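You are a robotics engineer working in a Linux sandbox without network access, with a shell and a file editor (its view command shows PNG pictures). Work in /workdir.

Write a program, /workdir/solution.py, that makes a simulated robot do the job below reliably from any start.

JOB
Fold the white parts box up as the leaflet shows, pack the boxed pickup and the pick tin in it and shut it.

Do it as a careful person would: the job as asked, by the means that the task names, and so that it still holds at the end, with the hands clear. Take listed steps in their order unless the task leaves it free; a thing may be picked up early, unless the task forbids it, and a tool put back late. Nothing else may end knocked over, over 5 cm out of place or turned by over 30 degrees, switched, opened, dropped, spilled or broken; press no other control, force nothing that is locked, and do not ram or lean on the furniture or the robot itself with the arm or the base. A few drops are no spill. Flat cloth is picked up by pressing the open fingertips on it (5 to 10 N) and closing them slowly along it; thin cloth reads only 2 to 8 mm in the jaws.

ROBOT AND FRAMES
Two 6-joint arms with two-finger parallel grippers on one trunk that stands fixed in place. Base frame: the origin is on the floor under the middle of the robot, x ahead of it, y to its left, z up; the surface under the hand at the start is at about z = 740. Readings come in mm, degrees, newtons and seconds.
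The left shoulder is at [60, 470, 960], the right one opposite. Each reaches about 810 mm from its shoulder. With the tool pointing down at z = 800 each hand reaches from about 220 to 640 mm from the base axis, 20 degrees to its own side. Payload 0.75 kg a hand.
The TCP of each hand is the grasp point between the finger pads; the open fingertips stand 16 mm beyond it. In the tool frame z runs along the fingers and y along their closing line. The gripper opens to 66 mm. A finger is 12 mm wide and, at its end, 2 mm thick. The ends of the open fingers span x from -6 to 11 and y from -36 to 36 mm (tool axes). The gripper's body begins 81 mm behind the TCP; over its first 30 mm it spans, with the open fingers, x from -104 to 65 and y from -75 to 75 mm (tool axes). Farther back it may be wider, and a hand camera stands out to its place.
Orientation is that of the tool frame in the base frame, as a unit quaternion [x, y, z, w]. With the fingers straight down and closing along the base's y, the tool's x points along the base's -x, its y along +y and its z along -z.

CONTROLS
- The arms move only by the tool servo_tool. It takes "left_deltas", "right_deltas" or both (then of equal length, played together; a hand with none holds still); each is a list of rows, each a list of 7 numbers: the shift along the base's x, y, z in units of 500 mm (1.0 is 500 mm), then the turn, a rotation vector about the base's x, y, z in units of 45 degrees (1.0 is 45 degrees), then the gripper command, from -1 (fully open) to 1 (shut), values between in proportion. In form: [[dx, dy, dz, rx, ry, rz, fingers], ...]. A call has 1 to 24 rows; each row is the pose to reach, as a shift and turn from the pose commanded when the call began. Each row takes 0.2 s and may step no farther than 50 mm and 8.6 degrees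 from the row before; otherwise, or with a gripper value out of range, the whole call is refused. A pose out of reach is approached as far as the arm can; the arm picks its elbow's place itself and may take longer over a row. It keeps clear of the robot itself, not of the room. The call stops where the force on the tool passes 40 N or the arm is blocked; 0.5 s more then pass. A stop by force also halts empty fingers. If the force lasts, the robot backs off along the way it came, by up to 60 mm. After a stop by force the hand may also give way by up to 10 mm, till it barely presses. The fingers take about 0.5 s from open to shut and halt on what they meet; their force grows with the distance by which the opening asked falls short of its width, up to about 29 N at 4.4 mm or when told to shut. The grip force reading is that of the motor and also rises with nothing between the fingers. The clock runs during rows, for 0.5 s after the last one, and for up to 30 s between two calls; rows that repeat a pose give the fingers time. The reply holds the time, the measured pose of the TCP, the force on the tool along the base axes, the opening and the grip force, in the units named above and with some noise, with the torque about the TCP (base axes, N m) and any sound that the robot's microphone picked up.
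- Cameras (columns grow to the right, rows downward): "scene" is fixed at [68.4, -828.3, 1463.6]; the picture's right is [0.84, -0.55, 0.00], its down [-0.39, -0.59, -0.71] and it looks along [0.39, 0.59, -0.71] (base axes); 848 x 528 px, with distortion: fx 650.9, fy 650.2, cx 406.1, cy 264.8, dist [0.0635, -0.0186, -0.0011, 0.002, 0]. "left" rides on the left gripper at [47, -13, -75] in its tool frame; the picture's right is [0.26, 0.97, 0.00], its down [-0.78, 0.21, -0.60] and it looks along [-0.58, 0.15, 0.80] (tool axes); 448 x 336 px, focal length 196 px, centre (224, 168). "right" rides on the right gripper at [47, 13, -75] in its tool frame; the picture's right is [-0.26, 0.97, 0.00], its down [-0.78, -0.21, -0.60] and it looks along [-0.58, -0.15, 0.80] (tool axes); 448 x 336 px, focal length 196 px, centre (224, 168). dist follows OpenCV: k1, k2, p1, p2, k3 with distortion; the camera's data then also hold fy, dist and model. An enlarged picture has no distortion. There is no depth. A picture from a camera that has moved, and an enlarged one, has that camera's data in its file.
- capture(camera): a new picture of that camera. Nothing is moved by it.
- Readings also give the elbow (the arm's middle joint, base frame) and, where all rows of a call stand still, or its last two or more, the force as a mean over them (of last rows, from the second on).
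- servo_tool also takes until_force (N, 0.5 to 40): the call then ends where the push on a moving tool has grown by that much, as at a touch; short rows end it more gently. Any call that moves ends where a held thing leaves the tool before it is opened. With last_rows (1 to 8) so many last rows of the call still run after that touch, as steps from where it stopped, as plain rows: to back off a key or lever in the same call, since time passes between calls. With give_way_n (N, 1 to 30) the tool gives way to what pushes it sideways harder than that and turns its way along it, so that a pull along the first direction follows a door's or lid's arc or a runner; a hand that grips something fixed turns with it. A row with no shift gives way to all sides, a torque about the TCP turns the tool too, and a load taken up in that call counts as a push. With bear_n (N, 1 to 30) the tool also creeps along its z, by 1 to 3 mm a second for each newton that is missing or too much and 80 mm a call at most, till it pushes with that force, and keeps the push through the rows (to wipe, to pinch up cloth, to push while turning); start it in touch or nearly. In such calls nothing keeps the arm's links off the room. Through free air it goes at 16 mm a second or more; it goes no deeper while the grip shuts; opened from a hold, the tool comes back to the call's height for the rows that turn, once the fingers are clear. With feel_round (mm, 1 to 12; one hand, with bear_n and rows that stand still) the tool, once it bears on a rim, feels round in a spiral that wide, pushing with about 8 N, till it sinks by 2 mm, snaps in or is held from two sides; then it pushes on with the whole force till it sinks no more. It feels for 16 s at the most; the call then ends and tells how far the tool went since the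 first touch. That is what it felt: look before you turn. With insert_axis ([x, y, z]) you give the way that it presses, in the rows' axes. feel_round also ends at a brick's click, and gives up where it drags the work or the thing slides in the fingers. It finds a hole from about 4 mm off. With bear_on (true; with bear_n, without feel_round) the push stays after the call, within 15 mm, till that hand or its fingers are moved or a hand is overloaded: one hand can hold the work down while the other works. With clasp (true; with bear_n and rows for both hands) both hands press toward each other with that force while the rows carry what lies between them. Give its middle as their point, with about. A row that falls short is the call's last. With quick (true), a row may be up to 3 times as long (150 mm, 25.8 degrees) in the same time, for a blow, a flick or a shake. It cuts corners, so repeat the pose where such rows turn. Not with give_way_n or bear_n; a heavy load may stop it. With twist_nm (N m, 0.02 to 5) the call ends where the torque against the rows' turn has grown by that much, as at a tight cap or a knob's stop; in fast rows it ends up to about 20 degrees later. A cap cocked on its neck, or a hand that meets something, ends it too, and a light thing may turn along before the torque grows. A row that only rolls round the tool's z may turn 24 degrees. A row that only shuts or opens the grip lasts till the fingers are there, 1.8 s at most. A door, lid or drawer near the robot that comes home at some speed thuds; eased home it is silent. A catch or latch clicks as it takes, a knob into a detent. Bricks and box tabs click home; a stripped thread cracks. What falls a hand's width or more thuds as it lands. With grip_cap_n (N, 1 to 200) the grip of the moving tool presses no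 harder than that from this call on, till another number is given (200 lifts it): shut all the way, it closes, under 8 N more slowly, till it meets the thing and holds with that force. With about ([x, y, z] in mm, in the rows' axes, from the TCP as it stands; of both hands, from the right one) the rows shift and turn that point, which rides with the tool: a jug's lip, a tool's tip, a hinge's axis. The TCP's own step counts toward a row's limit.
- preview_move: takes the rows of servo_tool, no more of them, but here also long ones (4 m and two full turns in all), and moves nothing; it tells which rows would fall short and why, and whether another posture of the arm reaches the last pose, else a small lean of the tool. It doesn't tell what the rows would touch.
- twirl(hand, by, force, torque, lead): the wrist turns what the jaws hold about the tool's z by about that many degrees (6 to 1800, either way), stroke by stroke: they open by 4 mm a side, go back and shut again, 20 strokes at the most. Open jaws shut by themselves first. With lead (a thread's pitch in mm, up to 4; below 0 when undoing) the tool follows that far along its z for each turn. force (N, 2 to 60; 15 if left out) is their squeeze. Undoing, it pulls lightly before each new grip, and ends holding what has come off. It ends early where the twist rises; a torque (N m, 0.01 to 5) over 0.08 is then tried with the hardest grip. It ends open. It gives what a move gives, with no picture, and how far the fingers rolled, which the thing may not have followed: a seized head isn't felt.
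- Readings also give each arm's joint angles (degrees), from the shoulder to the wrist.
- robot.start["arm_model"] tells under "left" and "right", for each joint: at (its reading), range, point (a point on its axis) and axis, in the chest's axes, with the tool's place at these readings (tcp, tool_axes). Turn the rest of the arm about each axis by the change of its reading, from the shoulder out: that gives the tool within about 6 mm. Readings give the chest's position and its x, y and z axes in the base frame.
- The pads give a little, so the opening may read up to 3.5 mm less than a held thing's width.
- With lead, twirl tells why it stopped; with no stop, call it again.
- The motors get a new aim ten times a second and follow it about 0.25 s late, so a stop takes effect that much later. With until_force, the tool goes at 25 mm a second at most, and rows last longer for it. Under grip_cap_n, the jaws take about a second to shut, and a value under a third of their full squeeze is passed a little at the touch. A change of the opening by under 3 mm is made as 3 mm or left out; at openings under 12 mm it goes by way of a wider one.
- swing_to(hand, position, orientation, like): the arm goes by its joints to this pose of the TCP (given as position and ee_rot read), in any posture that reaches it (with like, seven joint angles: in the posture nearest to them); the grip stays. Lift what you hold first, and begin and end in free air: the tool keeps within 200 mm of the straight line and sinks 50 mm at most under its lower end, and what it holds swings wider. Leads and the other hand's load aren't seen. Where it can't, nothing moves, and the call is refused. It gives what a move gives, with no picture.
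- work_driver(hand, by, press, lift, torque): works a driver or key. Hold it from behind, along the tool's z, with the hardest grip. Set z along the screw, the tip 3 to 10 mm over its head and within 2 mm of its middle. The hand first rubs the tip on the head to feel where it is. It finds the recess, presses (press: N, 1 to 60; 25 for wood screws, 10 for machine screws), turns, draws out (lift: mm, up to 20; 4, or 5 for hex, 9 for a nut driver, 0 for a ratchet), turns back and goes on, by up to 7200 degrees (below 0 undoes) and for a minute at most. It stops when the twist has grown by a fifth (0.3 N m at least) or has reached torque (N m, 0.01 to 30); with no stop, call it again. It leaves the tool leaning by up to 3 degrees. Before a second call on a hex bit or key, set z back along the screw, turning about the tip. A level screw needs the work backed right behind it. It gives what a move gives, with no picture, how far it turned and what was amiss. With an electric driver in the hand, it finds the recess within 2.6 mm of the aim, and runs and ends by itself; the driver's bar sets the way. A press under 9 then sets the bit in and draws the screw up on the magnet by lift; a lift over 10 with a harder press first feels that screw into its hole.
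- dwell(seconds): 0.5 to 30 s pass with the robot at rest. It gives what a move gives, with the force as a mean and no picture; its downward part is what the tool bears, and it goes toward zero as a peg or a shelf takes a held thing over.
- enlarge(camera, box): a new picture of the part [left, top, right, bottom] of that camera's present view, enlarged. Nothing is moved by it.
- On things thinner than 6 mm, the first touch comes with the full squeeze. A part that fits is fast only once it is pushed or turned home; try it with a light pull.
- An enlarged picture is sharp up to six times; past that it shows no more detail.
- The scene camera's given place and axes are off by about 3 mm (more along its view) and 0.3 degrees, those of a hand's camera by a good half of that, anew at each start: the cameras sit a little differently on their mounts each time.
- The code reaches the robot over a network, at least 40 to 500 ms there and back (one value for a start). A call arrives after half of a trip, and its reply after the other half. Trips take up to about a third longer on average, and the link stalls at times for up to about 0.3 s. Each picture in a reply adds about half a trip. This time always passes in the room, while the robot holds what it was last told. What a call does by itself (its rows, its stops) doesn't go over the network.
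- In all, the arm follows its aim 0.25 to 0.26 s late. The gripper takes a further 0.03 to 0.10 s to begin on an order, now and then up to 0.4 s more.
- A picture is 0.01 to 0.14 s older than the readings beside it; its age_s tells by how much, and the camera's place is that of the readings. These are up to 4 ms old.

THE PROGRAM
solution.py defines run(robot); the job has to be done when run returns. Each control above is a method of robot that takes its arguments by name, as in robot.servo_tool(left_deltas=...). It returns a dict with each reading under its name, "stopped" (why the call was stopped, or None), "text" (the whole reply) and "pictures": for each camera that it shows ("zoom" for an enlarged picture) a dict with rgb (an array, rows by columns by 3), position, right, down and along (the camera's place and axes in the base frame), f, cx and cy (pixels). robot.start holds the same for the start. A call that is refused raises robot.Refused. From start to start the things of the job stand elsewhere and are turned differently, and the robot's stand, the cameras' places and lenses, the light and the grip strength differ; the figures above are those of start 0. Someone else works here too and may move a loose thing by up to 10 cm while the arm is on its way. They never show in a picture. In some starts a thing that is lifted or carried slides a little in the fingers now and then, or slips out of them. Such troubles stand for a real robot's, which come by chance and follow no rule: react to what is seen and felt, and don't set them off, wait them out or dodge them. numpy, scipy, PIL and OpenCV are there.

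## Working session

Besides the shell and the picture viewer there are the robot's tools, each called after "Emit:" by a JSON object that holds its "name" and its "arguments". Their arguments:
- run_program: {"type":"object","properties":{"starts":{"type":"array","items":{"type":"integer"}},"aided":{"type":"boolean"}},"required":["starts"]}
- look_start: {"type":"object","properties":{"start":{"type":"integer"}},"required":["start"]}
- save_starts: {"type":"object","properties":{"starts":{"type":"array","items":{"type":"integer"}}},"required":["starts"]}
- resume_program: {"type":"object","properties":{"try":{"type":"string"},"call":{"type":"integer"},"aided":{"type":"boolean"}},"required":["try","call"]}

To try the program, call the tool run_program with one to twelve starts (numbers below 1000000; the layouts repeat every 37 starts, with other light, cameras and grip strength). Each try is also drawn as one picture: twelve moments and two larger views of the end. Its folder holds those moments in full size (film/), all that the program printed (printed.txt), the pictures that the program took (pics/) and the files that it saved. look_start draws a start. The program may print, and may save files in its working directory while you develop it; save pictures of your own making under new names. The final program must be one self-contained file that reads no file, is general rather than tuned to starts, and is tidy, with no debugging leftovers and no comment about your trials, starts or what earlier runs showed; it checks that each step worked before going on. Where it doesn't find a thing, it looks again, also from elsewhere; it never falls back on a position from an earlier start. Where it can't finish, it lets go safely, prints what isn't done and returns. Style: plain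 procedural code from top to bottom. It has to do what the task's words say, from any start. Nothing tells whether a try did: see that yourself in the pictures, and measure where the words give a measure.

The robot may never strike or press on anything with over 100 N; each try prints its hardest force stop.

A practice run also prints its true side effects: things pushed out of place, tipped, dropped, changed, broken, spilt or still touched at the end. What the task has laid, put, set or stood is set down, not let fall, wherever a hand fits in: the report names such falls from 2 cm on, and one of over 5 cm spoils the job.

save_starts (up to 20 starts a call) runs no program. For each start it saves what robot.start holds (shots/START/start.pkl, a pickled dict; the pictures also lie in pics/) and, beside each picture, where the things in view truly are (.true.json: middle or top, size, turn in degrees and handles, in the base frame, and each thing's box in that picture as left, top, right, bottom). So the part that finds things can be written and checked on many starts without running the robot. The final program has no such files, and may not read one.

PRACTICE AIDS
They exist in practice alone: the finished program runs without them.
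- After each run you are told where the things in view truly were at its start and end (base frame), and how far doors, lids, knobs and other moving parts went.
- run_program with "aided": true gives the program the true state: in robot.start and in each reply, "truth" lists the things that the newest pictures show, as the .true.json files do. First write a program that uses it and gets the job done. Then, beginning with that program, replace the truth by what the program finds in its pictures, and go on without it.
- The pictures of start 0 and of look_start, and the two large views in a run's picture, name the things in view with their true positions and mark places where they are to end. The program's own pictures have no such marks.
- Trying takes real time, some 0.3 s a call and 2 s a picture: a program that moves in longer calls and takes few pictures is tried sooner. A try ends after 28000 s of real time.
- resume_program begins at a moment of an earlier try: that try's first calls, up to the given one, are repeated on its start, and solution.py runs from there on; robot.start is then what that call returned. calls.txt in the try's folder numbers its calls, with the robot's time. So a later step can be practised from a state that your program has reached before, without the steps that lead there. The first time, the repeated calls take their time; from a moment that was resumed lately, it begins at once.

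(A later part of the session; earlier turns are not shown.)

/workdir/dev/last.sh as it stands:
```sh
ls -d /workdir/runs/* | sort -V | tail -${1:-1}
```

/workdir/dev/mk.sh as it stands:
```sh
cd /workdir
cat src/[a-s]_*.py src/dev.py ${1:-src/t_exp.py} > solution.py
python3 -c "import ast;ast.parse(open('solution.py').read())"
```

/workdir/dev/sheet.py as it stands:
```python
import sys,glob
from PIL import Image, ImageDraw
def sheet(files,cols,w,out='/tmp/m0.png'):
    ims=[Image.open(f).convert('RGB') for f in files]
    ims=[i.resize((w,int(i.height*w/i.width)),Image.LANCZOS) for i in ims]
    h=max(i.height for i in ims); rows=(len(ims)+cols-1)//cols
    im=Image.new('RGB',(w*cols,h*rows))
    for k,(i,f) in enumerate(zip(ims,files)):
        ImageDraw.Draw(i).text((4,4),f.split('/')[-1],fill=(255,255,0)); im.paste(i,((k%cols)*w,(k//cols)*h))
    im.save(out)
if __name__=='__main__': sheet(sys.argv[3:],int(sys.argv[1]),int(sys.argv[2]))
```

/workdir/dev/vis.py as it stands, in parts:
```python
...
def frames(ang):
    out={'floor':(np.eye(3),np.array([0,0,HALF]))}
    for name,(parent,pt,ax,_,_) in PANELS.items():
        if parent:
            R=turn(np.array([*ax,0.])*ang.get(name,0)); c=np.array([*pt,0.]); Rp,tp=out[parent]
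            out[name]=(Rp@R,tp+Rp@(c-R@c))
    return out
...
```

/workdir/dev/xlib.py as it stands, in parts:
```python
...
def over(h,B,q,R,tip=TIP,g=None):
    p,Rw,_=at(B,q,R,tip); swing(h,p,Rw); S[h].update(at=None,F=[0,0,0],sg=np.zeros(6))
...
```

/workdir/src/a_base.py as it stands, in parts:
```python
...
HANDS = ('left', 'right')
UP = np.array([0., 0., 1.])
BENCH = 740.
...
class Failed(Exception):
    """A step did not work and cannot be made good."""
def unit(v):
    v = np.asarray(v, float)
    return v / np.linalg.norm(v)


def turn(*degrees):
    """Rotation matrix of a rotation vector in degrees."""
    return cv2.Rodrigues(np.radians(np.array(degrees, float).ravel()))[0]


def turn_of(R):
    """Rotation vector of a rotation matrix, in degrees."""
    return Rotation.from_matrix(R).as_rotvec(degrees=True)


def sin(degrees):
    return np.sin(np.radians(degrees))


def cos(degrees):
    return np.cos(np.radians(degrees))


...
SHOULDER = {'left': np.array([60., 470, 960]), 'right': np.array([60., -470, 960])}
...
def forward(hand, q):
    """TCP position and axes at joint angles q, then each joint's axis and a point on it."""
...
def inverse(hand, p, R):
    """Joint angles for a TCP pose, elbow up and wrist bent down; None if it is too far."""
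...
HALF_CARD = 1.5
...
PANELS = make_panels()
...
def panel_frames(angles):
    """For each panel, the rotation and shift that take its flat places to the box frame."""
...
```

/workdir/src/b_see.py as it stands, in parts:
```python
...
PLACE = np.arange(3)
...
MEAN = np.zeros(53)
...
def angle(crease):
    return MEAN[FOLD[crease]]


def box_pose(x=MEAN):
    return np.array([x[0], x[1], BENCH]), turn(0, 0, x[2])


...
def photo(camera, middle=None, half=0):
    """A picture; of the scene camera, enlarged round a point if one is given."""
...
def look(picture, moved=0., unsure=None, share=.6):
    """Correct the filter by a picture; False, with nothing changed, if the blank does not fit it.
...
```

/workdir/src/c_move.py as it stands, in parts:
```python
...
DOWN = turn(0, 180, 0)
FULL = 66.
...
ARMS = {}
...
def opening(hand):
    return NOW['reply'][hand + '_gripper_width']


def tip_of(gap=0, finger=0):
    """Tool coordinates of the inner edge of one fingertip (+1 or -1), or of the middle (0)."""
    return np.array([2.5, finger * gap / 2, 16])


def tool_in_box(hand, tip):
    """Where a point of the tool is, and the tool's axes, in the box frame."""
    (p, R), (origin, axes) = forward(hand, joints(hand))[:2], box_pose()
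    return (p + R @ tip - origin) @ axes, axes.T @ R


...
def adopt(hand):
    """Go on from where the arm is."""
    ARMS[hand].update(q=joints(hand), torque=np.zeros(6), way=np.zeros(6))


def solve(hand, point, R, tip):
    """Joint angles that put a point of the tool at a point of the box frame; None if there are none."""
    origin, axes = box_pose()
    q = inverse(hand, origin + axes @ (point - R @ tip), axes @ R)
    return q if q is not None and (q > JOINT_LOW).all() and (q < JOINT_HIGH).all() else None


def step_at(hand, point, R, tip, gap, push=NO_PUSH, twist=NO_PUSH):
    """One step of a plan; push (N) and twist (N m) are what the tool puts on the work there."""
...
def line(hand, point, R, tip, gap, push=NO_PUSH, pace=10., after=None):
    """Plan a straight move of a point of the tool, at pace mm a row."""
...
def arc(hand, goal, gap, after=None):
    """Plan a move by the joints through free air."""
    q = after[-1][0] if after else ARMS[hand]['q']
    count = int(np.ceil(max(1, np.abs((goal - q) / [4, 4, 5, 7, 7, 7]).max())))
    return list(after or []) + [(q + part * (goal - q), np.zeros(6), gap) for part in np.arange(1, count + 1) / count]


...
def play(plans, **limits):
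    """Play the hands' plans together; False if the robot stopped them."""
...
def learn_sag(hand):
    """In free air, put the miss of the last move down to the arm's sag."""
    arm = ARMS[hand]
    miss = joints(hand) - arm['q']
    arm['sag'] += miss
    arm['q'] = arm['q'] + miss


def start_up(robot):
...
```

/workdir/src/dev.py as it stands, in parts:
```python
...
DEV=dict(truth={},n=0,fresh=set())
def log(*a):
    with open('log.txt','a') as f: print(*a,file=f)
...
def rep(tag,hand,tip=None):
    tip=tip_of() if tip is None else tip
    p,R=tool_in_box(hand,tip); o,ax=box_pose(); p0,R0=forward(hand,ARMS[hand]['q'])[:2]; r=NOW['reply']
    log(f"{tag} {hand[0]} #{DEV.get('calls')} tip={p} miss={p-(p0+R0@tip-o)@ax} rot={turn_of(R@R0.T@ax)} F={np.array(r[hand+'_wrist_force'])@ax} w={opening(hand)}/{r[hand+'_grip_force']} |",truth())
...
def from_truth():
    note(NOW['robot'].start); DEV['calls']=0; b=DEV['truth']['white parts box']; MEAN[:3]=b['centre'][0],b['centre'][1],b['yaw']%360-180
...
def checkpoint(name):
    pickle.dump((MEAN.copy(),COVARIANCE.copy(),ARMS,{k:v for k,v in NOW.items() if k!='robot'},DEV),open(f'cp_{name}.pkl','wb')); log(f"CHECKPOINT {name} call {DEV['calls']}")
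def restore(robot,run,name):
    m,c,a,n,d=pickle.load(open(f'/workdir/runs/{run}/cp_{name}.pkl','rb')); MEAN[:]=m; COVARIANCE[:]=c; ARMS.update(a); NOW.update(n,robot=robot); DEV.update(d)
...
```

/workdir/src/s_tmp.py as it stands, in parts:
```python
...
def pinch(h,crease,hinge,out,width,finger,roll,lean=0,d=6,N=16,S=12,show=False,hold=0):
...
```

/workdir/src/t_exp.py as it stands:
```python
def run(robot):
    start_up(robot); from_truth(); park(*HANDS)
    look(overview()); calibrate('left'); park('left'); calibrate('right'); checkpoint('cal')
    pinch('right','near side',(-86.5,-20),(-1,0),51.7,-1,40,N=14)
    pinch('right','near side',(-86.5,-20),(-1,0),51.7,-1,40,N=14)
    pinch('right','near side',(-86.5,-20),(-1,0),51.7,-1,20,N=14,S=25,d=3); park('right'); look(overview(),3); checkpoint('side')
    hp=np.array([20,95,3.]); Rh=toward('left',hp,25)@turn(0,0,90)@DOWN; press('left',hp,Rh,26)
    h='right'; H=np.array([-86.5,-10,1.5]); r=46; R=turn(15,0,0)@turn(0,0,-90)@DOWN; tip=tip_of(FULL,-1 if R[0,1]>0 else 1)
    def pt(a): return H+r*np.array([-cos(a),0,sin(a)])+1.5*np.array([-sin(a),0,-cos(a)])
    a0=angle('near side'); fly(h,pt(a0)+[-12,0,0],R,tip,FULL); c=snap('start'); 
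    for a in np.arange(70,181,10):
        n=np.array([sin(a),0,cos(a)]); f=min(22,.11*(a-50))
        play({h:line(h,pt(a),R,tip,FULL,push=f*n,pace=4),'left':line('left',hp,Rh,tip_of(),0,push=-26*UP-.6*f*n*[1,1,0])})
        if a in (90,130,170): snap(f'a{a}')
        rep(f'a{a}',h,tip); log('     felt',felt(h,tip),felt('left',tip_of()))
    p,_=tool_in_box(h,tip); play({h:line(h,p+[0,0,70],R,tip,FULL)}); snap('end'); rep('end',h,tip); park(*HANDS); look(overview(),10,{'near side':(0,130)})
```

```bash
cd /workdir; d=$(sh dev/last.sh); sed -n '/CHECKPOINT cal/,$p' $d/log.txt | grep -v "hover\|outer\|^low\|^press"; python3 dev/sheet.py 3 600 $d/s0*_start.png $d/s0*_a*.png $d/s0*_end.png $(ls $d/s0*_scene.png | tail -1)
```

```text
CHECKPOINT cal call 23
grip r #28 tip=[-80.3 -20.4   4.7] miss=[ 0.5 -0.4  1.7] rot=[0.1 0.3 0.2] F=[-1.7 -2.  16.4] w=57.1/11.2 |  box=424,-78,741,4 t0
rolled r #29 tip=[-80.8 -20.    5.2] miss=[1.8 0.  0.4] rot=[-0.2 -1.6  1.2] F=[-11.5  -6.7  22.4] w=52.0/8.7 | Sn=44 box=426,-77,741,4 t0
   STOP stopped in row 3 (right hand): the held thing left the tool; the commanded pose is now the measured one
off r #31 tip=[-45.  -13.7  78.4] miss=[ 6.   6.3 12. ] rot=[ 1.5 -1.1 -0. ] F=[-0.2  0.4 -2.9] w=66.0/0.0 | Sn=17 box=427,-77,741,4 t0
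  look12 r 169/172 Sn=17~37 box=431.0,-81.0,4.5 || Sn=17 box=427,-77,741,4 t0
grip r #36 tip=[-82.6 -21.    4.1] miss=[-1.  -1.   1.2] rot=[ 0.   0.1 -0.2] F=[ 0.4 -0.5 13.3] w=53.7/7.8 | Sn=17 box=425,-77,741,4 t0
rolled r #37 tip=[-82.7 -21.5   4.9] miss=[ 1.  -1.5 -0.8] rot=[-1.2 -1.4  1.1] F=[-10.3  -8.4  25. ] w=47.6/9.9 | Sn=63 box=426,-76,741,4 t0
off r #39 tip=[-48.8 -17.8  67. ] miss=[2.2 2.2 0.5] rot=[-0.5 -0.5 -0.9] F=[-0.2  1.  -2.3] w=65.6/0.0 | Sn=29 box=434,-74,741,3 t0
  look13 r 162/171 Sn=29~37 box=438.7,-78.9,3.4 || Sn=29 box=434,-74,741,3 t0
grip r #44 tip=[-89.6 -20.9   3.9] miss=[-1.7 -0.9  1.1] rot=[ 0.2  0.6 -0. ] F=[-1.1 -0.6 16.3] w=40.1/19.0 | Sn=30 box=433,-75,741,3 t0
rolled r #45 tip=[-89.5 -22.    4.9] miss=[-1.2 -2.   0.2] rot=[-0.2 -0.6  0.3] F=[-6.1 -5.6 19.2] w=38.8/19.5 | Sn=53 box=433,-75,741,3 t0
off r #47 tip=[-75.9 -18.4  72.8] miss=[1.5 1.6 0.1] rot=[ 0.2  0.1 -0.6] F=[ 0.9  0.9 -3. ] w=63.2/0.0 | Sn=29 box=440,-74,741,2 t0
  look14 r 159/171 Sn=28~37 box=444.7,-77.0,2.0 || Sn=29 box=440,-74,741,2 t0
  look15 s 513/521 Sn=28 box=443.8,-77.4,2.1 ||  box=440,-74,741,2 t0
CHECKPOINT side call 50
hold l #53 tip=[20.  98.2  5.7] miss=[-0.   3.2  2.7] rot=[ 1.  -0.1 -0.3] F=[  8.1 -10.6  35.5] w=0.0/23.6 | Sn=29 box=437,-72,742,2 t0
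a70 r #56 tip=[-105.4   -5.1   43.5] miss=[-1.8  4.9 -0.7] rot=[ 0.3 -0.1  0.5] F=[-8.  -2.9  4.3] w=66.0/0.1 | Sn=73 box=437,-71,741,2 t0
     felt [ 2.6 -1.1  2.8] [  2.3  -5.3 -31.6]
a80 r #57 tip=[-92.3  -5.1  46.2] miss=[ 3.7  4.9 -0.3] rot=[ 0.4 -0.8  0. ] F=[-7.5 -1.4  0.7] w=66.0/0.1 | Sn=88 box=437,-71,742,2 t0
     felt [ 2.1 -2.2  6.5] [  2.   -5.5 -31.8]
   STOP stopped in row 3 (left hand): the force on the tool passed its limit at 42 N (the readings are from after the stop); the commanded pose is now the measured one
a90 r #59 tip=[-90.   -3.8  45.4] miss=[0. 0. 0.] rot=[ 0. -0. -0.] F=[ 2.5  2.3 -0.5] w=66.0/0.1 | Sn=45 box=467,-67,742,4 t0
     felt [-5.  -5.7 -2.2] [ 2.3 -4.5 -7.9]
a100 r #60 tip=[-58.5 -19.8  46.5] miss=[21.4 -9.8 -0.6] rot=[ 2.  -3.3 -2.1] F=[-2.8 -2.4  0.7] w=66.0/0.0 | Sn=44 T=1 box=463,-65,742,4 t0
     felt [-5.2 -4.3 -4.8] [  4.8 -11.1 -39.7]
a110 r #61 tip=[-48.6 -20.3  43.5] miss=[ 23.6 -10.3  -1.7] rot=[ 1.9 -3.6 -2. ] F=[-3.  -1.5  0.7] w=66.0/0.1 | Sn=44 T=1 box=463,-64,742,4 t0
     felt [-5.  -4.5 -4.8] [  4.3 -11.  -39.7]
a120 r #62 tip=[-40.1 -22.8  38.3] miss=[ 24.7 -12.8  -3.8] rot=[ 1.7 -3.8 -2. ] F=[-3.8 -2.6  1. ] w=66.0/0.0 | Sn=44 T=1 box=463,-64,742,4 t0
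     felt [-5.3 -4.6 -5.7] [  3.9 -11.  -39.7]
a130 r #64 tip=[-35.2 -25.3  33. ] miss=[ 22.9 -15.3  -4.7] rot=[ 1.6 -3.7 -1.8] F=[-3.4 -1.8  0.3] w=66.0/0.0 | Sn=44 T=1 box=462,-64,742,4 t0
     felt [-5.7 -4.9 -6.4] [  4.3 -11.5 -41.5]
a140 r #65 tip=[-31.1 -26.   24.8] miss=[ 21.2 -16.   -7.5] rot=[ 0.9 -3.5 -1.3] F=[-2.2 -2.1  1.4] w=66.0/0.0 | Sn=44 T=1 box=462,-64,742,4 t0
     felt [-5.  -4.5 -4.5] [  4.4 -11.3 -40.1]
a150 r #66 tip=[-30.5 -27.1  15.4] miss=[ 16.9 -17.1 -10.4] rot=[ 0.4 -3.  -1.1] F=[-2.8 -2.4  0.8] w=66.0/0.2 | Sn=44 T=1 box=462,-64,742,4 t0
     felt [-5.3 -4.9 -2.9] [  5.8 -12.4 -42.3]
a160 r #67 tip=[-32.  -28.2   5.5] miss=[ 11.8 -18.2 -13.2] rot=[-0.1 -2.2 -0.2] F=[-2.5 -2.9  2.4] w=66.0/0.0 | Sn=44 T=1 box=462,-64,742,4 t0
     felt [-4.5 -3.9 -3.7] [  6.6 -12.4 -42.2]
a170 r #69 tip=[-32.4 -27.3   4.1] miss=[  9.1 -17.3  -6.9] rot=[ 0.1 -2.2  0.1] F=[-6.3 -7.8 13.7] w=66.0/0.1 | Sn=44 T=1 box=462,-64,741,4 t0
     felt [-3.8 -2.8 -4.2] [  8.2 -13.1 -44.3]
a180 r #70 tip=[-32.4 -27.3   3.9] miss=[  8.1 -17.3   0.9] rot=[ 0.4 -2.   0.5] F=[ -5.  -10.5  24.3] w=66.0/0.1 | Sn=44 T=1 box=462,-64,741,4 t0
     felt [ -4.1   0.7 -18.1] [  9.4 -13.  -44. ]
end r #72 tip=[-30.7 -23.6  72.8] miss=[ 1.7  3.6 -1.1] rot=[ 2.2 -0.8 -1. ] F=[ 1.   0.7 -3.2] w=66.0/0.0 | Sn=44 T=1 box=462,-64,742,4 t0
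  look21 s 493/520 Sn=43~43 box=461.6,-60.3,4.9 ||  box=457,-57,742,5 t0
```

View /tmp/m0.png

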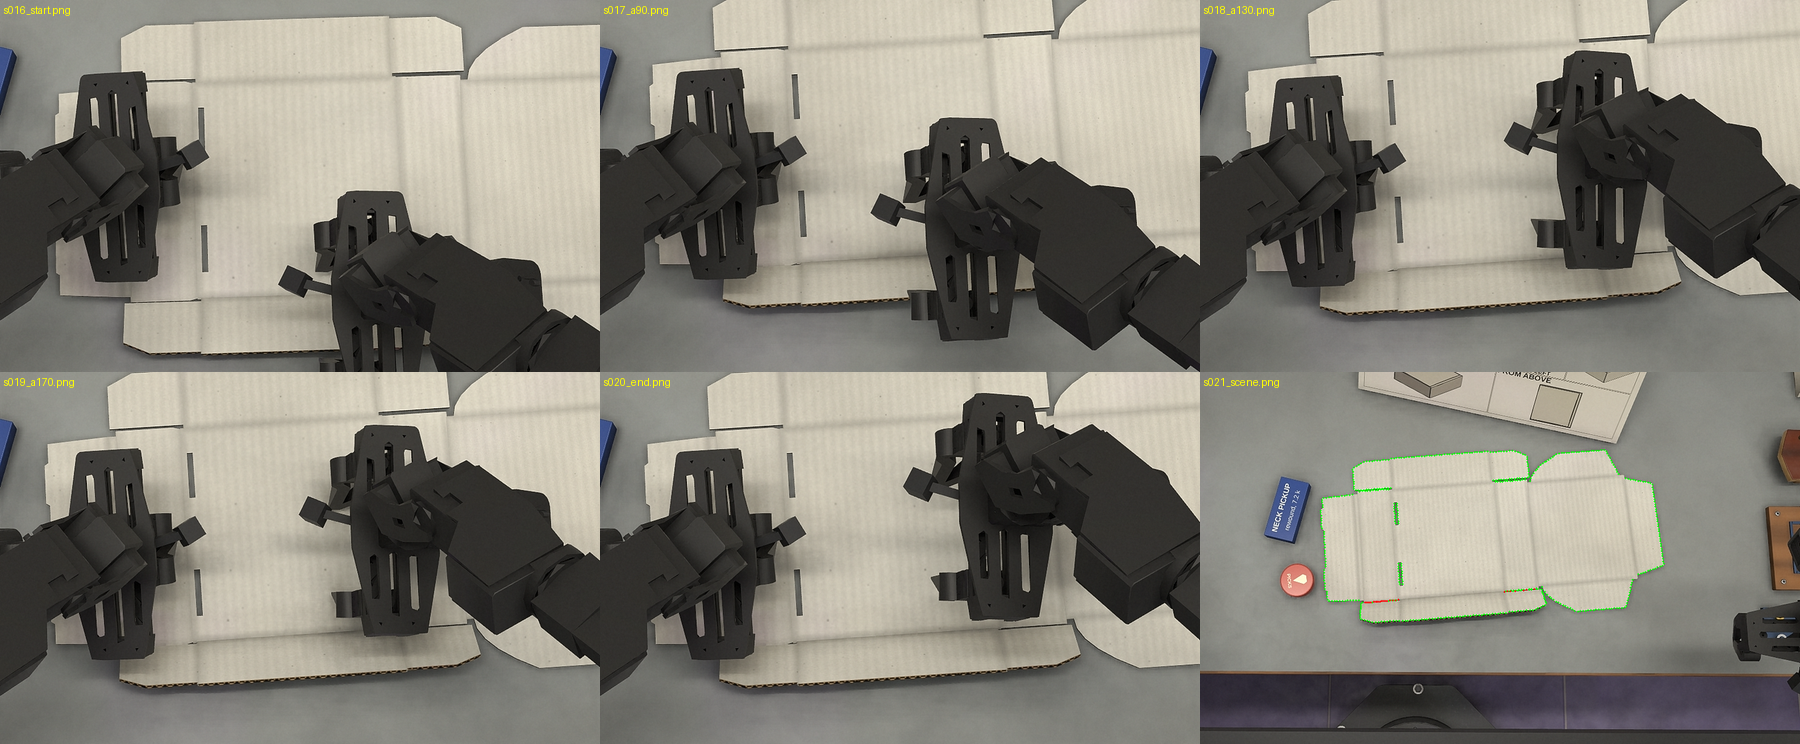

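```bash
cd /workdir; python3 - <<'EOF'
s=open('src/t_exp.py').read()
a=s.index("    start_up"); b=s.index("    hp=")
s=s[:a]+"    restore(robot,'015_start12','side')\n"+s[b:]
s=s.replace("Rh,26)","Rh,16)").replace("f=min(22,.11*(a-50))","f=.035*a").replace("push=-26*UP-.6*f*n*[1,1,0]","push=-16*UP").replace("np.arange(70,181,10)","np.arange(60,181,15)").replace("(90,130,170)","(135,180)").replace("r=46","r=44")
open('src/t_exp.py','w').write(s)
EOF
sh dev/mk.sh
```

```text
(no output)
```

Emit:
{"name": "resume_program", "arguments": {"try": "runs/015_start12", "call": 50, "aided": true}}

```text
start 12: the program ran to its end; ended at 139 s after 20 calls; force stops 1, the hardest at 41 N; side effects: none; picture: runs/016_start12/film.png
truly, at the start (base frame, mm): white parts box middle [425.0, -79.0, 741.0], turned -175.0 degrees; boxed pickup middle [501.0, 188.0, 750.0], turned -14.0 degrees; white parts box inside top [425.0, -81.0, 743.0], turned -175.0 degrees; pick tin middle [392.0, 169.0, 749.0], turned -171.0 degrees; white parts box right side middle [313.0, -88.0, 741.0], turned to -0.0 degrees (shut 90.0, open 0.0); white parts box right back ear middle [321.0, -194.0, 741.0], turned to 0.0 degrees (shut 90.0, open 0.0); white parts box back wall middle [433.0, -186.0, 741.0], turned to -0.0 degrees (shut 90.0, open 0.0); white parts box right front ear middle [304.0, 20.0, 741.0], turned to -0.0 degrees (shut 90.0, open 0.0); white parts box front wall middle [416.0, 28.0, 741.0], turned to -0.0 degrees (shut 90.0, open 0.0); white parts box right lid wing middle [340.0, -299.0, 741.0], turned to 0.0 degrees (shut 90.0, open 0.0); white parts box inner wall middle [412.0, 85.0, 741.0], turned to -0.0 degrees (shut 90.0, open 0.0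); white parts box wall top middle [414.0, 57.0, 741.0], turned to -0.0 degrees (shut 90.0, open 0.0); white parts box lid middle [441.0, -287.0, 741.0], turned to 0.0 degrees (shut 90.0, open 0.0); white parts box left side middle [536.0, -70.0, 741.0], turned to 0.0 degrees (shut 90.0, open 0.0); white parts box left back ear middle [545.0, -176.0, 741.0], turned to 0.0 degrees (shut 90.0, open 0.0); green power lead middle [390.0, 421.0, 743.0]
truly, at the end (base frame, mm): white parts box middle [448.0, -67.0, 742.0], turned -175.0 degrees; boxed pickup middle [501.0, 188.0, 750.0], turned -14.0 degrees; white parts box inside top [448.0, -69.0, 743.0], turned -175.0 degrees; pick tin middle [392.0, 169.0, 749.0], turned -171.0 degrees; bush nut middle [341.0, -555.0, 753.0], turned -90.0 degrees; green power lead middle [390.0, 421.0, 743.0]; bush nut middle [341.0, -597.0, 753.0], turned -90.0 degrees; white parts box right lid wing middle [365.0, -288.0, 742.0], turned to 0.0 degrees (shut 90.0, open 0.0); white parts box lid flap middle [474.0, -373.0, 742.0], turned to 0.0 degrees (shut 90.0, open 0.0); bush nut middle [341.0, -639.0, 753.0], turned -90.0 degrees; green power plug middle [483.0, 388.0, 745.0], turned -90.0 degrees; green power plug middle [483.0, 452.0, 745.0], turned -90.0 degrees; red jack plug middle [473.0, 527.0, 747.0], turned -90.0 degrees; peg board middle [324.0, -660.0, 749.0], turned -90.0 degrees; white parts box lid middle [466.0, -276.0, 741.0], turned to 0.0 degrees (shut 90.0, open 0.0); white parts box right back ear middle [362.0, -181.0, 766.0], turned to -14.6 degrees (shut 90.0, open 0.0)
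truly, parts that move: white parts box right side turns from 90 (shut) to 0 (open) degrees: -0 at the start, -0 to 150 on the way, 85.3 at the end; white parts box right back ear turns from 90 (shut) to 0 (open) degrees: 0 at the start, -35.2 to 0.1 on the way, -14.6 at the end; white parts box back wall turns from 90 (shut) to 0 (open) degrees: -0 at the start, -0.1 to 0.1 on the way, -0 at the end; white parts box right front ear turns from 90 (shut) to 0 (open) degrees: -0 at the start, -34.8 to -0 on the way, -14.4 at the end; white parts box front wall turns from 90 (shut) to 0 (open) degrees: -0 at the start, -0 to 0.3 on the way, 0 at the end; white parts box right lid wing turns from 90 (shut) to 0 (open) degrees: 0 at the start, 0 to 0 on the way, 0 at the end; white parts box inner wall turns from 90 (shut) to 0 (open) degrees: -0 at the start, -0 to -0 on the way, 0 at the end; white parts box wall top turns from 90 (shut) to 0 (open) degrees: -0 at the start, -0 to 0.2 on the way, 0.2 at the end
```

```bash
cd /workdir; d=$(sh dev/last.sh); echo $d; cat $d/log.txt
```

```text
/workdir/runs/016_start12
hold l #53 tip=[19.9 96.1  5.6] miss=[-0.1  1.1  2.6] rot=[ 0.6  0.3 -0.8] F=[ 4.7 -4.8 19.4] w=0.0/23.5 | Sn=29 box=439,-74,742,2 t0
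a60 r #56 tip=[-109.6   -5.9   42.3] miss=[0.2 4.1 3.5] rot=[ 0.5 -0.4  0.8] F=[-2.9 -2.5  0.5] w=66.0/0.0 | Sn=66 box=439,-73,742,2 t0
     felt [2.8 0.3 0.8] [  5.   -6.3 -21.5]
a75 r #57 tip=[-97.9  -5.5  45. ] miss=[1.5 4.5 1.3] rot=[ 0.8 -0.6  0.3] F=[-7.1 -3.5  3.4] w=66.0/0.1 | Sn=80 box=439,-73,741,2 t0
     felt [ 2.  -1.4  0.6] [  5.1  -6.3 -21.7]
a90 r #58 tip=[-85.5  -5.5  45.7] miss=[2.5 4.5 0.2] rot=[ 0.7 -0.7  0.4] F=[-6.8 -3.7  2.4] w=66.0/0.1 | Sn=95 box=439,-73,741,2 t0
     felt [ 2.4 -1.4  1.5] [  5.1  -6.3 -21.7]
a105 r #59 tip=[-73.6  -5.7  43. ] miss=[ 2.9  4.3 -1.4] rot=[ 0.6 -0.7  0.1] F=[-7.3 -2.   0.7] w=66.0/0.1 | Sn=111 box=439,-73,741,2 t0
     felt [ 2.3 -1.9  1.2] [  5.1  -6.3 -21.7]
a120 r #60 tip=[-63.7  -5.8  38.1] miss=[ 2.1  4.2 -2.3] rot=[ 0.5 -0.7  0.1] F=[-6.6 -1.3  1.5] w=66.0/0.1 | Sn=126 box=439,-73,742,2 t0
     felt [ 2.1 -2.5  2.4] [  5.1  -6.3 -21.7]
a135 r #62 tip=[-57.1  -5.7  32.3] miss=[-0.7  4.3 -1.4] rot=[ 0.3 -0.9  0.8] F=[-9.3 -2.7  5.9] w=66.0/0.4 | Sn=138 Efn=-4 Ebn=-3 box=439,-73,741,2 t0
     felt [ 2.2 -2.9  3.9] [  5.1  -6.3 -21.7]
a150 r #63 tip=[-53.1  -5.5  28.8] miss=[-3.9  4.5  4. ] rot=[ 0.1 -0.3  1.4] F=[-11.4  -5.7  16.6] w=66.0/0.1 | Sn=144 Efn=-12 Ebn=-13 box=440,-72,741,3 t0
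     felt [ 4.4 -0.1 -1.3] [  5.2  -6.6 -22. ]
a165 r #64 tip=[-47.5  -4.1  25.7] miss=[-3.1  5.9 11.4] rot=[ 0.6 -0.7  1.8] F=[-16.5 -12.3  28. ] w=66.0/0.3 | Sn=149 Efn=-25 Ebn=-25 box=443,-70,741,4 t0
     felt [ 4.3  1.1 -5.3] [  5.4  -7.3 -22.7]
   STOP stopped in row 4 (right hand): the force on the tool passed its limit at 41 N (the readings are from after the stop); the commanded pose is now the measured one
a180 r #66 tip=[-46.5  -3.7  25.3] miss=[0. 0. 0.] rot=[ 0. -0.  0.] F=[-2.  -2.3  7.7] w=66.0/0.0 | Sn=150 Efn=-35 Ebn=-35 box=444,-70,741,4 t0
     felt [-5.4 -5.3 -4.3] [  5.7  -7.6 -14.1]
end r #68 tip=[-43.6   1.5  95. ] miss=[ 2.9  5.2 -0.3] rot=[ 2.3 -1.1 -0.3] F=[ 2.5  1.3 -1.7] w=66.0/0.1 | Sn=85 Efn=-14 Ebn=-15 box=449,-68,742,5 t0
  look20 s 409/521 Sn=34~43 box=452.2,-70.6,5.0 || Ebn=-15 box=448,-67,742,5 t0
```

```bash
cd /workdir
rm src/s_tmp.py
cat > src/d_plan.py <<'EOF'
# ---------------------------------------------------------------- choosing poses

PARKED = {'left': np.array([300., 400, 950]), 'right': np.array([300., -450, 950])}
ROBOT_PLATE = (175., 835.)      # the robot's own base plate reaches to this x and this z
HAND_SHAPE = np.array(          # balls round the gripper, tool frame: x, y, z, radius
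    [(0, y, z, 24) for y in (-54, -27, 0, 27, 54) for z in (-100, -125)]
    + [(0, 0, z, 38) for z in (-140, -170, -200)]
    + [(-85, 0, -110, 32), (-85, 0, -135, 32), (-50, 0, -130, 22), (50, 0, -80, 26)], float)


def hand_balls(hand, q, gap):
    """Middles (base frame) and radii of balls round the hand and forearm, then round the fingers."""
    p, R, _, points = forward(hand, q)
    fingers = [(0, side * (gap / 2 + .2 * back), 16 - back, 4 + .3 * back) for side in (1, -1) for back in (10, 35, 60)]
    shape = np.vstack([HAND_SHAPE, fingers])
    forearm = np.linspace(points[3], points[2], 7)[1:]
    return np.vstack([forearm, p + shape[:, :3] @ R.T]), np.r_[np.full(6, 34.), shape[:, 3]]


def card_distance(points, frames):
    """Distance of points of the box frame from the nearest panel."""
    nearest = np.full(len(points), np.inf)
    for name, (R, shift) in frames.items():
        own, poly = (points - shift) @ R, np.array(PANELS[name][3])
        beside = np.maximum(np.maximum(poly.min(0) - own[:, :2], own[:, :2] - poly.max(0)), 0)
        nearest = np.minimum(nearest, np.sqrt((beside ** 2).sum(1) + own[:, 2] ** 2))
    return nearest


def ease(hand, q, gap, frames=None):
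    """How far a pose keeps from the joints' limits and from all around it, roughly in mm."""
    if q is None:
        return -99.
    limits = min(2 * (67 - q[1]), q[2] - 28, q[4] - 10, 2 * (122 - q[4]), 110 - abs(q[3]), 172 - abs(q[5]))
    balls, radii = hand_balls(hand, q, gap)
    other = HANDS[hand == 'left']
    others, other_radii = hand_balls(other, ARMS[other]['q'], ARMS[other]['gap'])
    apart = (np.linalg.norm(balls[:, None] - others, axis=2) - radii[:, None] - other_radii).min() - 10
    plate = np.hypot(np.maximum(balls[:, 0] - ROBOT_PLATE[0], 0), np.maximum(balls[:, 2] - ROBOT_PLATE[1], 0))
    origin, axes = box_pose()
    body = (balls[:-6] - origin) @ axes
    card = np.minimum(card_distance(body, frames or panel_frames(MEAN[3:17])), body[:, 2]) - radii[:-6]
    return min(limits, apart, (plate - radii).min(), card.min() + 5, (leaflet_distance(balls) - radii).min())


def leaflet_distance(points):
    return 600 + .25 * (points[:, 2] - BENCH) - points[:, 0]


def choose(hand, options, poses_of, frames=None):
    """Of (cost, option) pairs, the option whose poses (point, R, tip, gap) are easiest for the arm."""
    scored = [(min(25, *(ease(hand, solve(hand, *pose[:3]), pose[3], frames) for pose in poses_of(option))), cost, i)
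              for i, (cost, option) in enumerate(options)]
    margin, _, best = max(scored, key=lambda score: score[0] - score[1])
    log(f'  choose {hand} margin {margin:.0f} cost {_:.1f} #{best}')  # DEV
    if margin < 0:
        raise Failed(f'the {hand} hand has no room for its work')
    return options[best][1]


def postures(hand, point, leans=(0, 12, 24, 36), yaws=range(-180, 180, 30)):
    """Tool axes, with a cost, that point down or lean back toward the hand's own shoulder."""
    origin, axes = box_pose()
    home = unit(((SHOULDER[hand] - origin) @ axes - point) * [1, 1, 0])
    return [(lean / 6 + abs(off) / 30 + abs(yaw) / 180, turn(lean * turn(0, 0, off) @ np.cross(UP, home)) @ turn(0, 0, yaw) @ DOWN)
            for lean in leans for off in ((0, -35, 35) if lean else (0,)) for yaw in yaws]


def rise(hand, height):
    """Plan a move straight up, if the fingertips are lower than a height."""
    point, R = tool_in_box(hand, tip_of())
    adopt(hand) if ARMS[hand]['torque'].any() else None
    top = point + UP * (height - point[2])
    return line(hand, top, R, tip_of(), ARMS[hand]['gap'], pace=25) if point[2] < height - 10 else []


def fly(hand, point, R, tip, gap, height=95.):
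    """Go to a pose in free air, over anything lower than a height."""
    top = point + UP * max(0, height - point[2])
    plan = arc(hand, step_at(hand, top, R, tip, gap)[0], gap, rise(hand, height))
    if not play({hand: line(hand, point, R, tip, gap, pace=20, after=plan)}):
        raise Failed(f'the {hand} hand met something on its way')
    learn_sag(hand)


def park(*hands, height=110.):
    play({hand: arc(hand, inverse(hand, PARKED[hand], DOWN), FULL, rise(hand, height)) for hand in hands})


def touch_down(hand, point, R, tip, gap, force):
    """Set a point of the tool on the work from above and press on it."""
    fly(hand, point + 16 * UP, R, tip, gap)
    play({hand: line(hand, point + 6 * UP, R, tip, gap, pace=4)})
    learn_sag(hand)
    plan = line(hand, point, R, tip, gap, pace=3)
    return play({hand: line(hand, point, R, tip, gap, push=-force * UP, after=plan)})


def look_from_above(moved=0., unsure=None):
    origin, axes = box_pose()
    return look(photo('scene', origin + axes @ [0, -70, 0], 200 + 2 * moved), moved, unsure)


def calibrate(hand):
    """Find the arm's joint and camera errors from views of the flat blank."""
    side = 1 if hand == 'left' else -1
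    for height, v, lean, yaw in ((170, 90, 12, 0), (70, 70, 0, 60), (70, 70, 12, -60), (70, 50, 36, 0), (70, 90, 24, 30)):
        point = np.array([-30., side * v, height])
        options = [(cost + abs(turn_of(R @ DOWN.T)[2] - side * yaw) / 10 + abs(np.degrees(np.arccos(-R[2, 2])) - lean) / 2, R)
                   for cost, R in postures(hand, point)]
        fly(hand, point, choose(hand, options, lambda R: [(point, R, tip_of(), FULL)]), tip_of(), FULL, 70)
        look(photo(hand))


EOF
cat > src/e_fold.py <<'EOF'
# ---------------------------------------------------------------- folding with one hand
# One fingertip presses on the card inside a crease. The other takes the panel by its cut edge,
# and the hand rolls about the first. Card springs back to about 0.6 of a fold, so it takes a
# few bites, and the last one folds the panel far over.

PINCHES = {     # crease: a point on it, the way out from it, the panel's width
    'far side': ((86.5, -15), (1, 0), 51.7), 'near side': ((-86.5, -15), (-1, 0), 51.7),
    'far wing': ((82.5, -222), (1, 0), 44.), 'near wing': ((-82.5, -222), (-1, 0), 44.),
    'flap': ((0, -287), (0, -1), 44.7), 'top': ((0, 132.5), (0, 1), 56.8)}
ROLL = 42.


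def bite(hand, crease, fold, overfold):
    """Take a panel that stands at the angle fold and roll it up; if it stands high, press it to overfold."""
    hinge, out, width = PINCHES[crease]
    out = np.r_[out, 0.]
    axis = np.cross(out, UP)
    reach = width * cos(fold) + HALF_CARD * sin(fold)
    inset = np.clip(FULL - 5 - reach, 5, 22 if fold > 10 else 8)
    anchor = np.r_[hinge, 2 * HALF_CARD] - inset * out
    depth = max(0, width * sin(fold) - 3)
    gap = min(FULL, inset + reach + 5)

    def span(roll):
        """The opening at which the edge stays where it was taken, and the panel's angle to the jaws."""
        lead = np.degrees(np.arcsin(min(.95, (depth + inset * sin(roll)) / width)))
        return width * cos(lead) + inset * cos(roll), lead

    def pose(option, roll, gap):
        finger, lean = option
        R = turn(roll * axis) @ turn(lean * out) @ np.array([np.cross(finger * out, UP), -finger * out, -UP]).T
        return anchor, R, tip_of(gap, finger) + [6 * finger * np.sign(lean), 0, 0], gap

    def steps(option, stages, force, squeeze=0):
        plan = []
        for roll, gap in stages:
            plan.append(step_at(hand, *pose(option, roll, gap)[:3], max(0, gap - squeeze), -force * UP))
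        return plan

    options = [(abs(lean) / 3, (finger, lean)) for finger in (1, -1) for lean in range(-30, 31, 10)]
    option = choose(hand, options, lambda option: [pose(option, 0, gap), pose(option, ROLL, span(ROLL)[0])])
    tilt = -2.2
    touch_down(hand, *pose(option, tilt, gap), 14)
    rep('press', hand, pose(option, 0, gap)[2])  # DEV
    play({hand: steps(option, [(tilt, span(0)[0])] * 2, 14, 6)}, grip_cap_n=12)
    slack = np.clip(opening(hand) - span(0)[0], -8, 8)
    log(f'  gripped {opening(hand)} expected {span(0)[0]:.1f}')  # DEV
    play({hand: steps(option, [(roll, span(roll)[0] + slack) for roll in np.linspace(3, ROLL, 9)], 14, 5)})
    rep(f'rolled {span(ROLL)[0] + slack:.1f} lead {span(ROLL)[1]:.0f}', hand, pose(option, 0, opening(hand))[2])  # DEV
    if span(ROLL)[1] > 45:
        last = inset * sin(overfold) / sin(overfold - ROLL) + 3
        for _ in range(6):
            before = opening(hand)
            target = max(last, before - 12)
            play({hand: steps(option, [(ROLL, (before + target) / 2), (ROLL, target)], 12)})
            rep(f'  close {target:.1f}', hand, pose(option, 0, opening(hand))[2])  # DEV
            if target == last or opening(hand) > before - 3:
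                break
    before = opening(hand)
    plan = steps(option, [(ROLL, gap) for gap in np.linspace(before, FULL, 2 + int((FULL - before) / 7))[1:]], 6)
    _, R, tip, _ = pose(option, ROLL, FULL)
    plan = line(hand, anchor + 3 * UP, R, tip, FULL, after=plan + plan[-1:])
    play({hand: line(hand, anchor - 45 * R[:, 2] + 45 * UP, R, tip, FULL, pace=20, after=plan)}, grip_cap_n=200)


def fold_up(hand, crease, goal, overfold):
    """Bite after bite, till the panel rests at the goal's angle or higher."""
    for _ in range(7):
        if angle(crease) >= goal:
            return
        bite(hand, crease, angle(crease), overfold)
        if not look(photo(hand), 6, {crease: (0, 110)}):
            park(hand)
            look_from_above(15, {crease: (0, 110)})
    raise Failed(f'the {crease} does not stay up')


def drag(hand, spot, goal):
    """Press both fingertips on a spot of the blank and slide it toward a place (x, y, turn)."""
    point, start = np.r_[spot, 2 * HALF_CARD], MEAN[PLACE].copy()
    spin = turn(0, 0, goal[2] - start[2])
    end = (np.r_[goal[:2] - start[:2], 0] + turn(0, 0, goal[2]) @ point) @ turn(0, 0, start[2])
    options = [(abs(lean) / 4, turn(0, 0, yaw) @ turn(0, lean, 0) @ DOWN)
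               for yaw in range(-180, 180, 20) for lean in (0, -15, 15, -30, 30)]
    R = choose(hand, options, lambda R: [(point, R, tip_of(), FULL), (end, spin @ R, tip_of(), FULL)])
    touch_down(hand, point, R, tip_of(), FULL, 10)
    plan = line(hand, end, spin @ R, tip_of(), FULL, push=-10 * UP + 4 * unit(end - point + 1e-6), pace=8)
    plan = line(hand, end, spin @ R, tip_of(), FULL, push=-10 * UP, after=plan)
    play({hand: plan})
    rep('dragged', hand)  # DEV
    play({hand: line(hand, end + 80 * UP, spin @ R, tip_of(), FULL, pace=20, after=line(hand, end + 2 * UP, spin @ R, tip_of(), FULL))})
    MEAN[PLACE] = goal


EOF
cat > src/t_exp.py <<'EOF'
def run(robot):
    start_up(robot); from_truth(); park(*HANDS)
    look_from_above(); calibrate('left'); park('left'); calibrate('right'); checkpoint('cal')
    for spot,goal in (((0,-20),(400,-90,-10)),((0,-310),(380,-100,0))):
        drag('right',spot,np.array(goal,float)); park('right'); look_from_above(20)
    checkpoint('placed')
    fold_up('right','near side',70,148); fold_up('right','far side',70,148); park('right'); look_from_above(3); checkpoint('sides')
EOF
sh dev/mk.sh
```

```text
(no output)
```

Emit:
{"name": "run_program", "arguments": {"starts": [12], "aided": true}}

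```text
start 12: the program crashed; ended at 227 s after 97 calls; force stops 0; side effects: none; picture: runs/017_start12/film.png
truly, at the start (base frame, mm): white parts box middle [425.0, -79.0, 741.0], turned -175.0 degrees; boxed pickup middle [501.0, 188.0, 750.0], turned -14.0 degrees; white parts box inside top [425.0, -81.0, 743.0], turned -175.0 degrees; pick tin middle [392.0, 169.0, 749.0], turned -171.0 degrees; white parts box right side middle [313.0, -88.0, 741.0], turned to -0.0 degrees (shut 90.0, open 0.0); white parts box right back ear middle [321.0, -194.0, 741.0], turned to 0.0 degrees (shut 90.0, open 0.0); white parts box back wall middle [433.0, -186.0, 741.0], turned to -0.0 degrees (shut 90.0, open 0.0); white parts box right front ear middle [304.0, 20.0, 741.0], turned to -0.0 degrees (shut 90.0, open 0.0); white parts box front wall middle [416.0, 28.0, 741.0], turned to -0.0 degrees (shut 90.0, open 0.0); white parts box right lid wing middle [340.0, -299.0, 741.0], turned to 0.0 degrees (shut 90.0, open 0.0); white parts box inner wall middle [412.0, 85.0, 741.0], turned to -0.0 degrees (shut 90.0, open 0.0); white parts box wall top middle [414.0, 57.0, 741.0], turned to -0.0 degrees (shut 90.0, open 0.0); white parts box lid middle [441.0, -287.0, 741.0], turned to 0.0 degrees (shut 90.0, open 0.0); white parts box left side middle [536.0, -70.0, 741.0], turned to 0.0 degrees (shut 90.0, open 0.0); white parts box left back ear middle [545.0, -176.0, 741.0], turned to 0.0 degrees (shut 90.0, open 0.0); green power lead middle [390.0, 421.0, 743.0]
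truly, at the end (base frame, mm): white parts box middle [457.0, -67.0, 741.0], turned -177.0 degrees; boxed pickup middle [501.0, 188.0, 750.0], turned -14.0 degrees; white parts box inside top [457.0, -69.0, 743.0], turned -177.0 degrees; pick tin middle [392.0, 169.0, 749.0], turned -171.0 degrees; white parts box right side middle [363.0, -71.0, 766.0], turned to 72.9 degrees (shut 90.0, open 0.0); white parts box right back ear middle [368.0, -178.0, 766.0], turned to -0.7 degrees (shut 90.0, open 0.0); white parts box back wall middle [462.0, -174.0, 741.0], turned to 0.0 degrees (shut 90.0, open 0.0); white parts box right front ear middle [358.0, 36.0, 766.0], turned to -0.6 degrees (shut 90.0, open 0.0); white parts box front wall middle [452.0, 40.0, 742.0], turned to 0.3 degrees (shut 90.0, open 0.0); white parts box left side middle [569.0, -62.0, 742.0], turned to 0.5 degrees (shut 90.0, open 0.0); white parts box wall top middle [451.0, 69.0, 742.0], turned to -0.1 degrees (shut 90.0, open 0.0); white parts box right lid wing middle [365.0, -284.0, 742.0], turned to 0.2 degrees (shut 90.0, open 0.0); white parts box lid middle [467.0, -276.0, 741.0], turned to 0.0 degrees (shut 90.0, open 0.0); white parts box left back ear middle [574.0, -168.0, 742.0], turned to 0.3 degrees (shut 90.0, open 0.0); green power lead middle [390.0, 421.0, 743.0]; white parts box inner wall middle [449.0, 97.0, 742.0], turned to -0.0 degrees (shut 90.0, open 0.0)
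truly, parts that move: white parts box right side turns from 90 (shut) to 0 (open) degrees: -0 at the start, -0 to 137 on the way, 72.9 at the end; white parts box right back ear turns from 90 (shut) to 0 (open) degrees: 0 at the start, -4.4 to 0.6 on the way, -0.7 at the end; white parts box back wall turns from 90 (shut) to 0 (open) degrees: -0 at the start, -0 to 0.1 on the way, 0 at the end; white parts box right front ear turns from 90 (shut) to 0 (open) degrees: -0 at the start, -4.4 to 0.3 on the way, -0.6 at the end; white parts box front wall turns from 90 (shut) to 0 (open) degrees: -0 at the start, -0 to 0.3 on the way, 0.3 at the end; white parts box right lid wing turns from 90 (shut) to 0 (open) degrees: 0 at the start, 0 to 0.2 on the way, 0.2 at the end; white parts box inner wall turns from 90 (shut) to 0 (open) degrees: -0 at the start, -0 to -0 on the way, -0 at the end; white parts box wall top turns from 90 (shut) to 0 (open) degrees: -0 at the start, -0.1 to -0 on the way, -0.1 at the end
Traceback (most recent call last):
  File "solution.py", line 797, in run
    fold_up('right','near side',70,148); fold_up('right','far side',70,148); park('right'); look_from_above(3); checkpoint('sides')
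    ~~~~~~~^^^^^^^^^^^^^^^^^^^^^^^^^^^^
  File "solution.py", line 719, in fold_up
    raise Failed(f'the {crease} does not stay up')
<run_path>.Failed: the near side does not stay up
```

```bash
cd /workdir; d=$(sh dev/last.sh); echo $d; sed -n '/CHECKPOINT cal/,$p' $d/log.txt | cut -c1-170
```

```text
/workdir/runs/017_start12
CHECKPOINT cal call 23
  choose right margin 25 cost 0.0 #0
dragged r #28 tip=[-32.1 -25.8   3.7] miss=[ 0.8 -0.8  0.7] rot=[-0.1  0.2 -0.8] F=[1.6 1.3 8.2] w=66.0/0.0 |  box=402,-88,741,3 t0
  look12 s 45/498  box=380.7,-99.6,-9.6 ||  box=402,-87,741,3 t0
  choose right margin 25 cost 3.8 #21
dragged r #37 tip=[  36.  -316.8    2.9] miss=[ 0.1  1.8 -0.1] rot=[ 0.4 -0.3 -0.3] F=[-0.  -0.5 13.9] w=66.0/0.1 |  box=410,-92,742,8 t0
  look13 s 81/521  box=396.4,-96.7,-1.2 ||  box=410,-93,742,8 t0
CHECKPOINT placed call 40
  choose right margin 23 cost 0.0 #10
press r #43 tip=[-78.7 -15.9   4.1] miss=[-0.2 -0.9  1.1] rot=[ 0.1  0.5 -0.4] F=[ 0.7  0.7 19.5] w=66.0/0.2 |  box=410,-93,741,7 t0
  gripped 55.8 expected 59.7
rolled 53.5 lead 6 r #45 tip=[-79.  -17.6   4.3] miss=[ 1.9 -2.6 -0.9] rot=[-1.1 -1.7  0.7] F=[-7.7 -8.2 24.8] w=46.9/0.0 |  box=408,-93,741,8 t0
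  look14 r 55/141 Sn=80~37 box=382.0,-96.6,0.3 || Ebn=1 box=414,-90,742,7 t0
  look15 s 520/521 Sn=-5~37 box=416.1,-93.6,7.0 || Ebn=1 box=414,-90,742,7 t0
  choose right margin 25 cost 3.3 #9
press r #52 tip=[-78.3 -16.3   3.6] miss=[ 0.2 -1.3  0.6] rot=[0.  0.1 0. ] F=[ 3.9  3.2 12.2] w=66.0/1.3 | Ebn=1 box=413,-90,741,7 t0
  gripped 59.8 expected 59.7
rolled 57.5 lead 6 r #54 tip=[-79.4 -17.8   4.2] miss=[ 0.2 -2.8  0.2] rot=[-1.2 -1.4  1.4] F=[-10.3  -7.4  24.1] w=54.4/9.1 | Sn=50 Ebn=1 box=412,-91,741,7 t0
  look16 r 164/165 Sn=22~37 box=420.4,-94.1,6.8 || Sn=21 Ebn=1 box=416,-89,741,7 t0
  choose right margin 24 cost 3.3 #2
press r #60 tip=[-75.7 -15.5   3.2] miss=[-1.6 -0.5  0.2] rot=[-0.4  0.2  0.1] F=[ 2.5  2.7 12.2] w=66.0/0.4 | Sn=21 Ebn=1 box=414,-89,741,7 t0
  gripped 59.5 expected 61.5
   STOP stopped in row 10 (right hand): the held thing left the tool; the commanded pose is now the measured one
rolled 52.8 lead 28 r #62 tip=[-76.7 -16.2   4. ] miss=[0. 0. 0.] rot=[-0. -0. -0.] F=[3.  0.9 5.8] w=47.3/0.1 | Sn=58 Ebn=1 box=427,-88,741,6 t0
  look17 r 144/145 Sn=34~37 box=437.0,-90.3,5.0 || Sn=35 Ebn=1 box=434,-85,741,5 t0
  choose right margin 20 cost 6.7 #8
press r #68 tip=[-70.1 -17.4   3.3] miss=[-0.7 -2.4  0.3] rot=[-0.   0.2  0.1] F=[ 4.3  4.4 12.3] w=66.0/1.7 | Sn=35 Ebn=1 box=434,-86,741,5 t0
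  gripped 57.1 expected 62.0
rolled 43.9 lead 46 r #70 tip=[-67.4 -13.8   4. ] miss=[ 4.3  1.2 -1.1] rot=[ 0.4 -1.3  0.1] F=[-10.6  -9.1  26.3] w=37.7/0.1 | Sn=99 Ebn=1 box=436,-81,741,5 t0
  close 25.7 r #71 tip=[-65.8 -11.5   3.8] miss=[ 4.8  3.5 -0.3] rot=[ 1.  -1.  -0.1] F=[-8.8 -7.3 24.7] w=22.4/0.0 | Sn=117 Ebn=1 box=438,-79,741,4 t0
  close 12.4 r #72 tip=[-65.7 -10.6   4. ] miss=[3.8 4.4 0.9] rot=[ 1.1 -0.8 -0. ] F=[-10.5  -9.5  26.5] w=12.2/0.0 | Sn=131 box=438,-78,741,4 t0
  look18 r 121/141 Sn=69~37 box=446.6,-80.6,3.7 || Sf=1 Sn=67 box=444,-73,742,4 t0
  choose right margin 15 cost 6.7 #1
press r #78 tip=[-64.7 -15.5   2.8] miss=[-0.2 -0.5 -0.2] rot=[-0.1 -0.2  0.6] F=[ 5.6  6.4 12.8] w=47.6/2.1 | Sf=1 Sn=67 box=442,-74,741,4 t0
  gripped 42.2 expected 47.1
rolled 27.6 lead 72 r #80 tip=[-67.7 -18.6   3.2] miss=[-0.5 -3.6 -2.2] rot=[-1.2 -1.8  1.6] F=[-10.1  -6.5  23.7] w=20.4/0.1 | Sf=1 Sn=126 box=439,-76,741,4 t0
  close 15.1 r #81 tip=[-64.2 -16.    3.2] miss=[ 0.1 -1.   0.4] rot=[-1.3 -1.6  1.4] F=[-10.5  -7.2  25.1] w=15.6/4.2 | Sf=1 Sn=137 Efn=-4 Ebn=-4 box=443,-73,741,4 t0
  look19 r 120/140 Sn=12~37 box=452.2,-76.1,3.7 || Sf=1 Sn=73 Efn=-1 Ebn=-1 box=448,-72,741,4 t0
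  choose right margin 21 cost 6.7 #1
press r #86 tip=[-77.6 -16.3   2.9] miss=[-1.2 -1.3 -0.1] rot=[-0.1  0.4  0.2] F=[ 4.4  4.2 12.2] w=66.0/0.1 | Sf=1 Sn=73 Efn=-1 Ebn=-1 box=447,-72,741,4 t0
  gripped 55.8 expected 61.2
rolled 51.7 lead 16 r #88 tip=[-80.5 -18.9   3.7] miss=[-1.2 -3.9 -2. ] rot=[-1.5 -1.6  0.8] F=[-8.9 -6.3 22.2] w=43.9/0.1 | Sn=83 Efn=-1 Ebn=-1 box=444,-73,741,4 t0
  look20 r 117/136 Sn=6~37 box=457.4,-72.7,3.2 || Sn=73 Efn=-1 Ebn=-1 box=454,-69,742,3 t0
  choose right margin 20 cost 6.7 #1
press r #93 tip=[-81.4 -17.7   2.9] miss=[-2.9 -2.7 -0.1] rot=[-0.6  0.7  0.7] F=[ 4.1  3.  11. ] w=66.0/0.1 | Sn=73 Efn=-1 Ebn=-1 box=452,-70,741,4 t0
  gripped 55.4 expected 59.7
rolled 52.8 lead 8 r #95 tip=[-83.4 -20.2   3.7] miss=[-2.6 -5.2 -1.3] rot=[-2.6 -1.4  1.5] F=[-9.9 -6.3 22.4] w=46.9/0.0 | Sn=76 Efn=-1 Ebn=-1 box=449,-71,741,4 t0
  look21 r 117/136 Sn=5~37 box=461.0,-71.1,2.7 || Sn=73 Efn=-1 Ebn=-1 box=457,-67,741,3 t0
```

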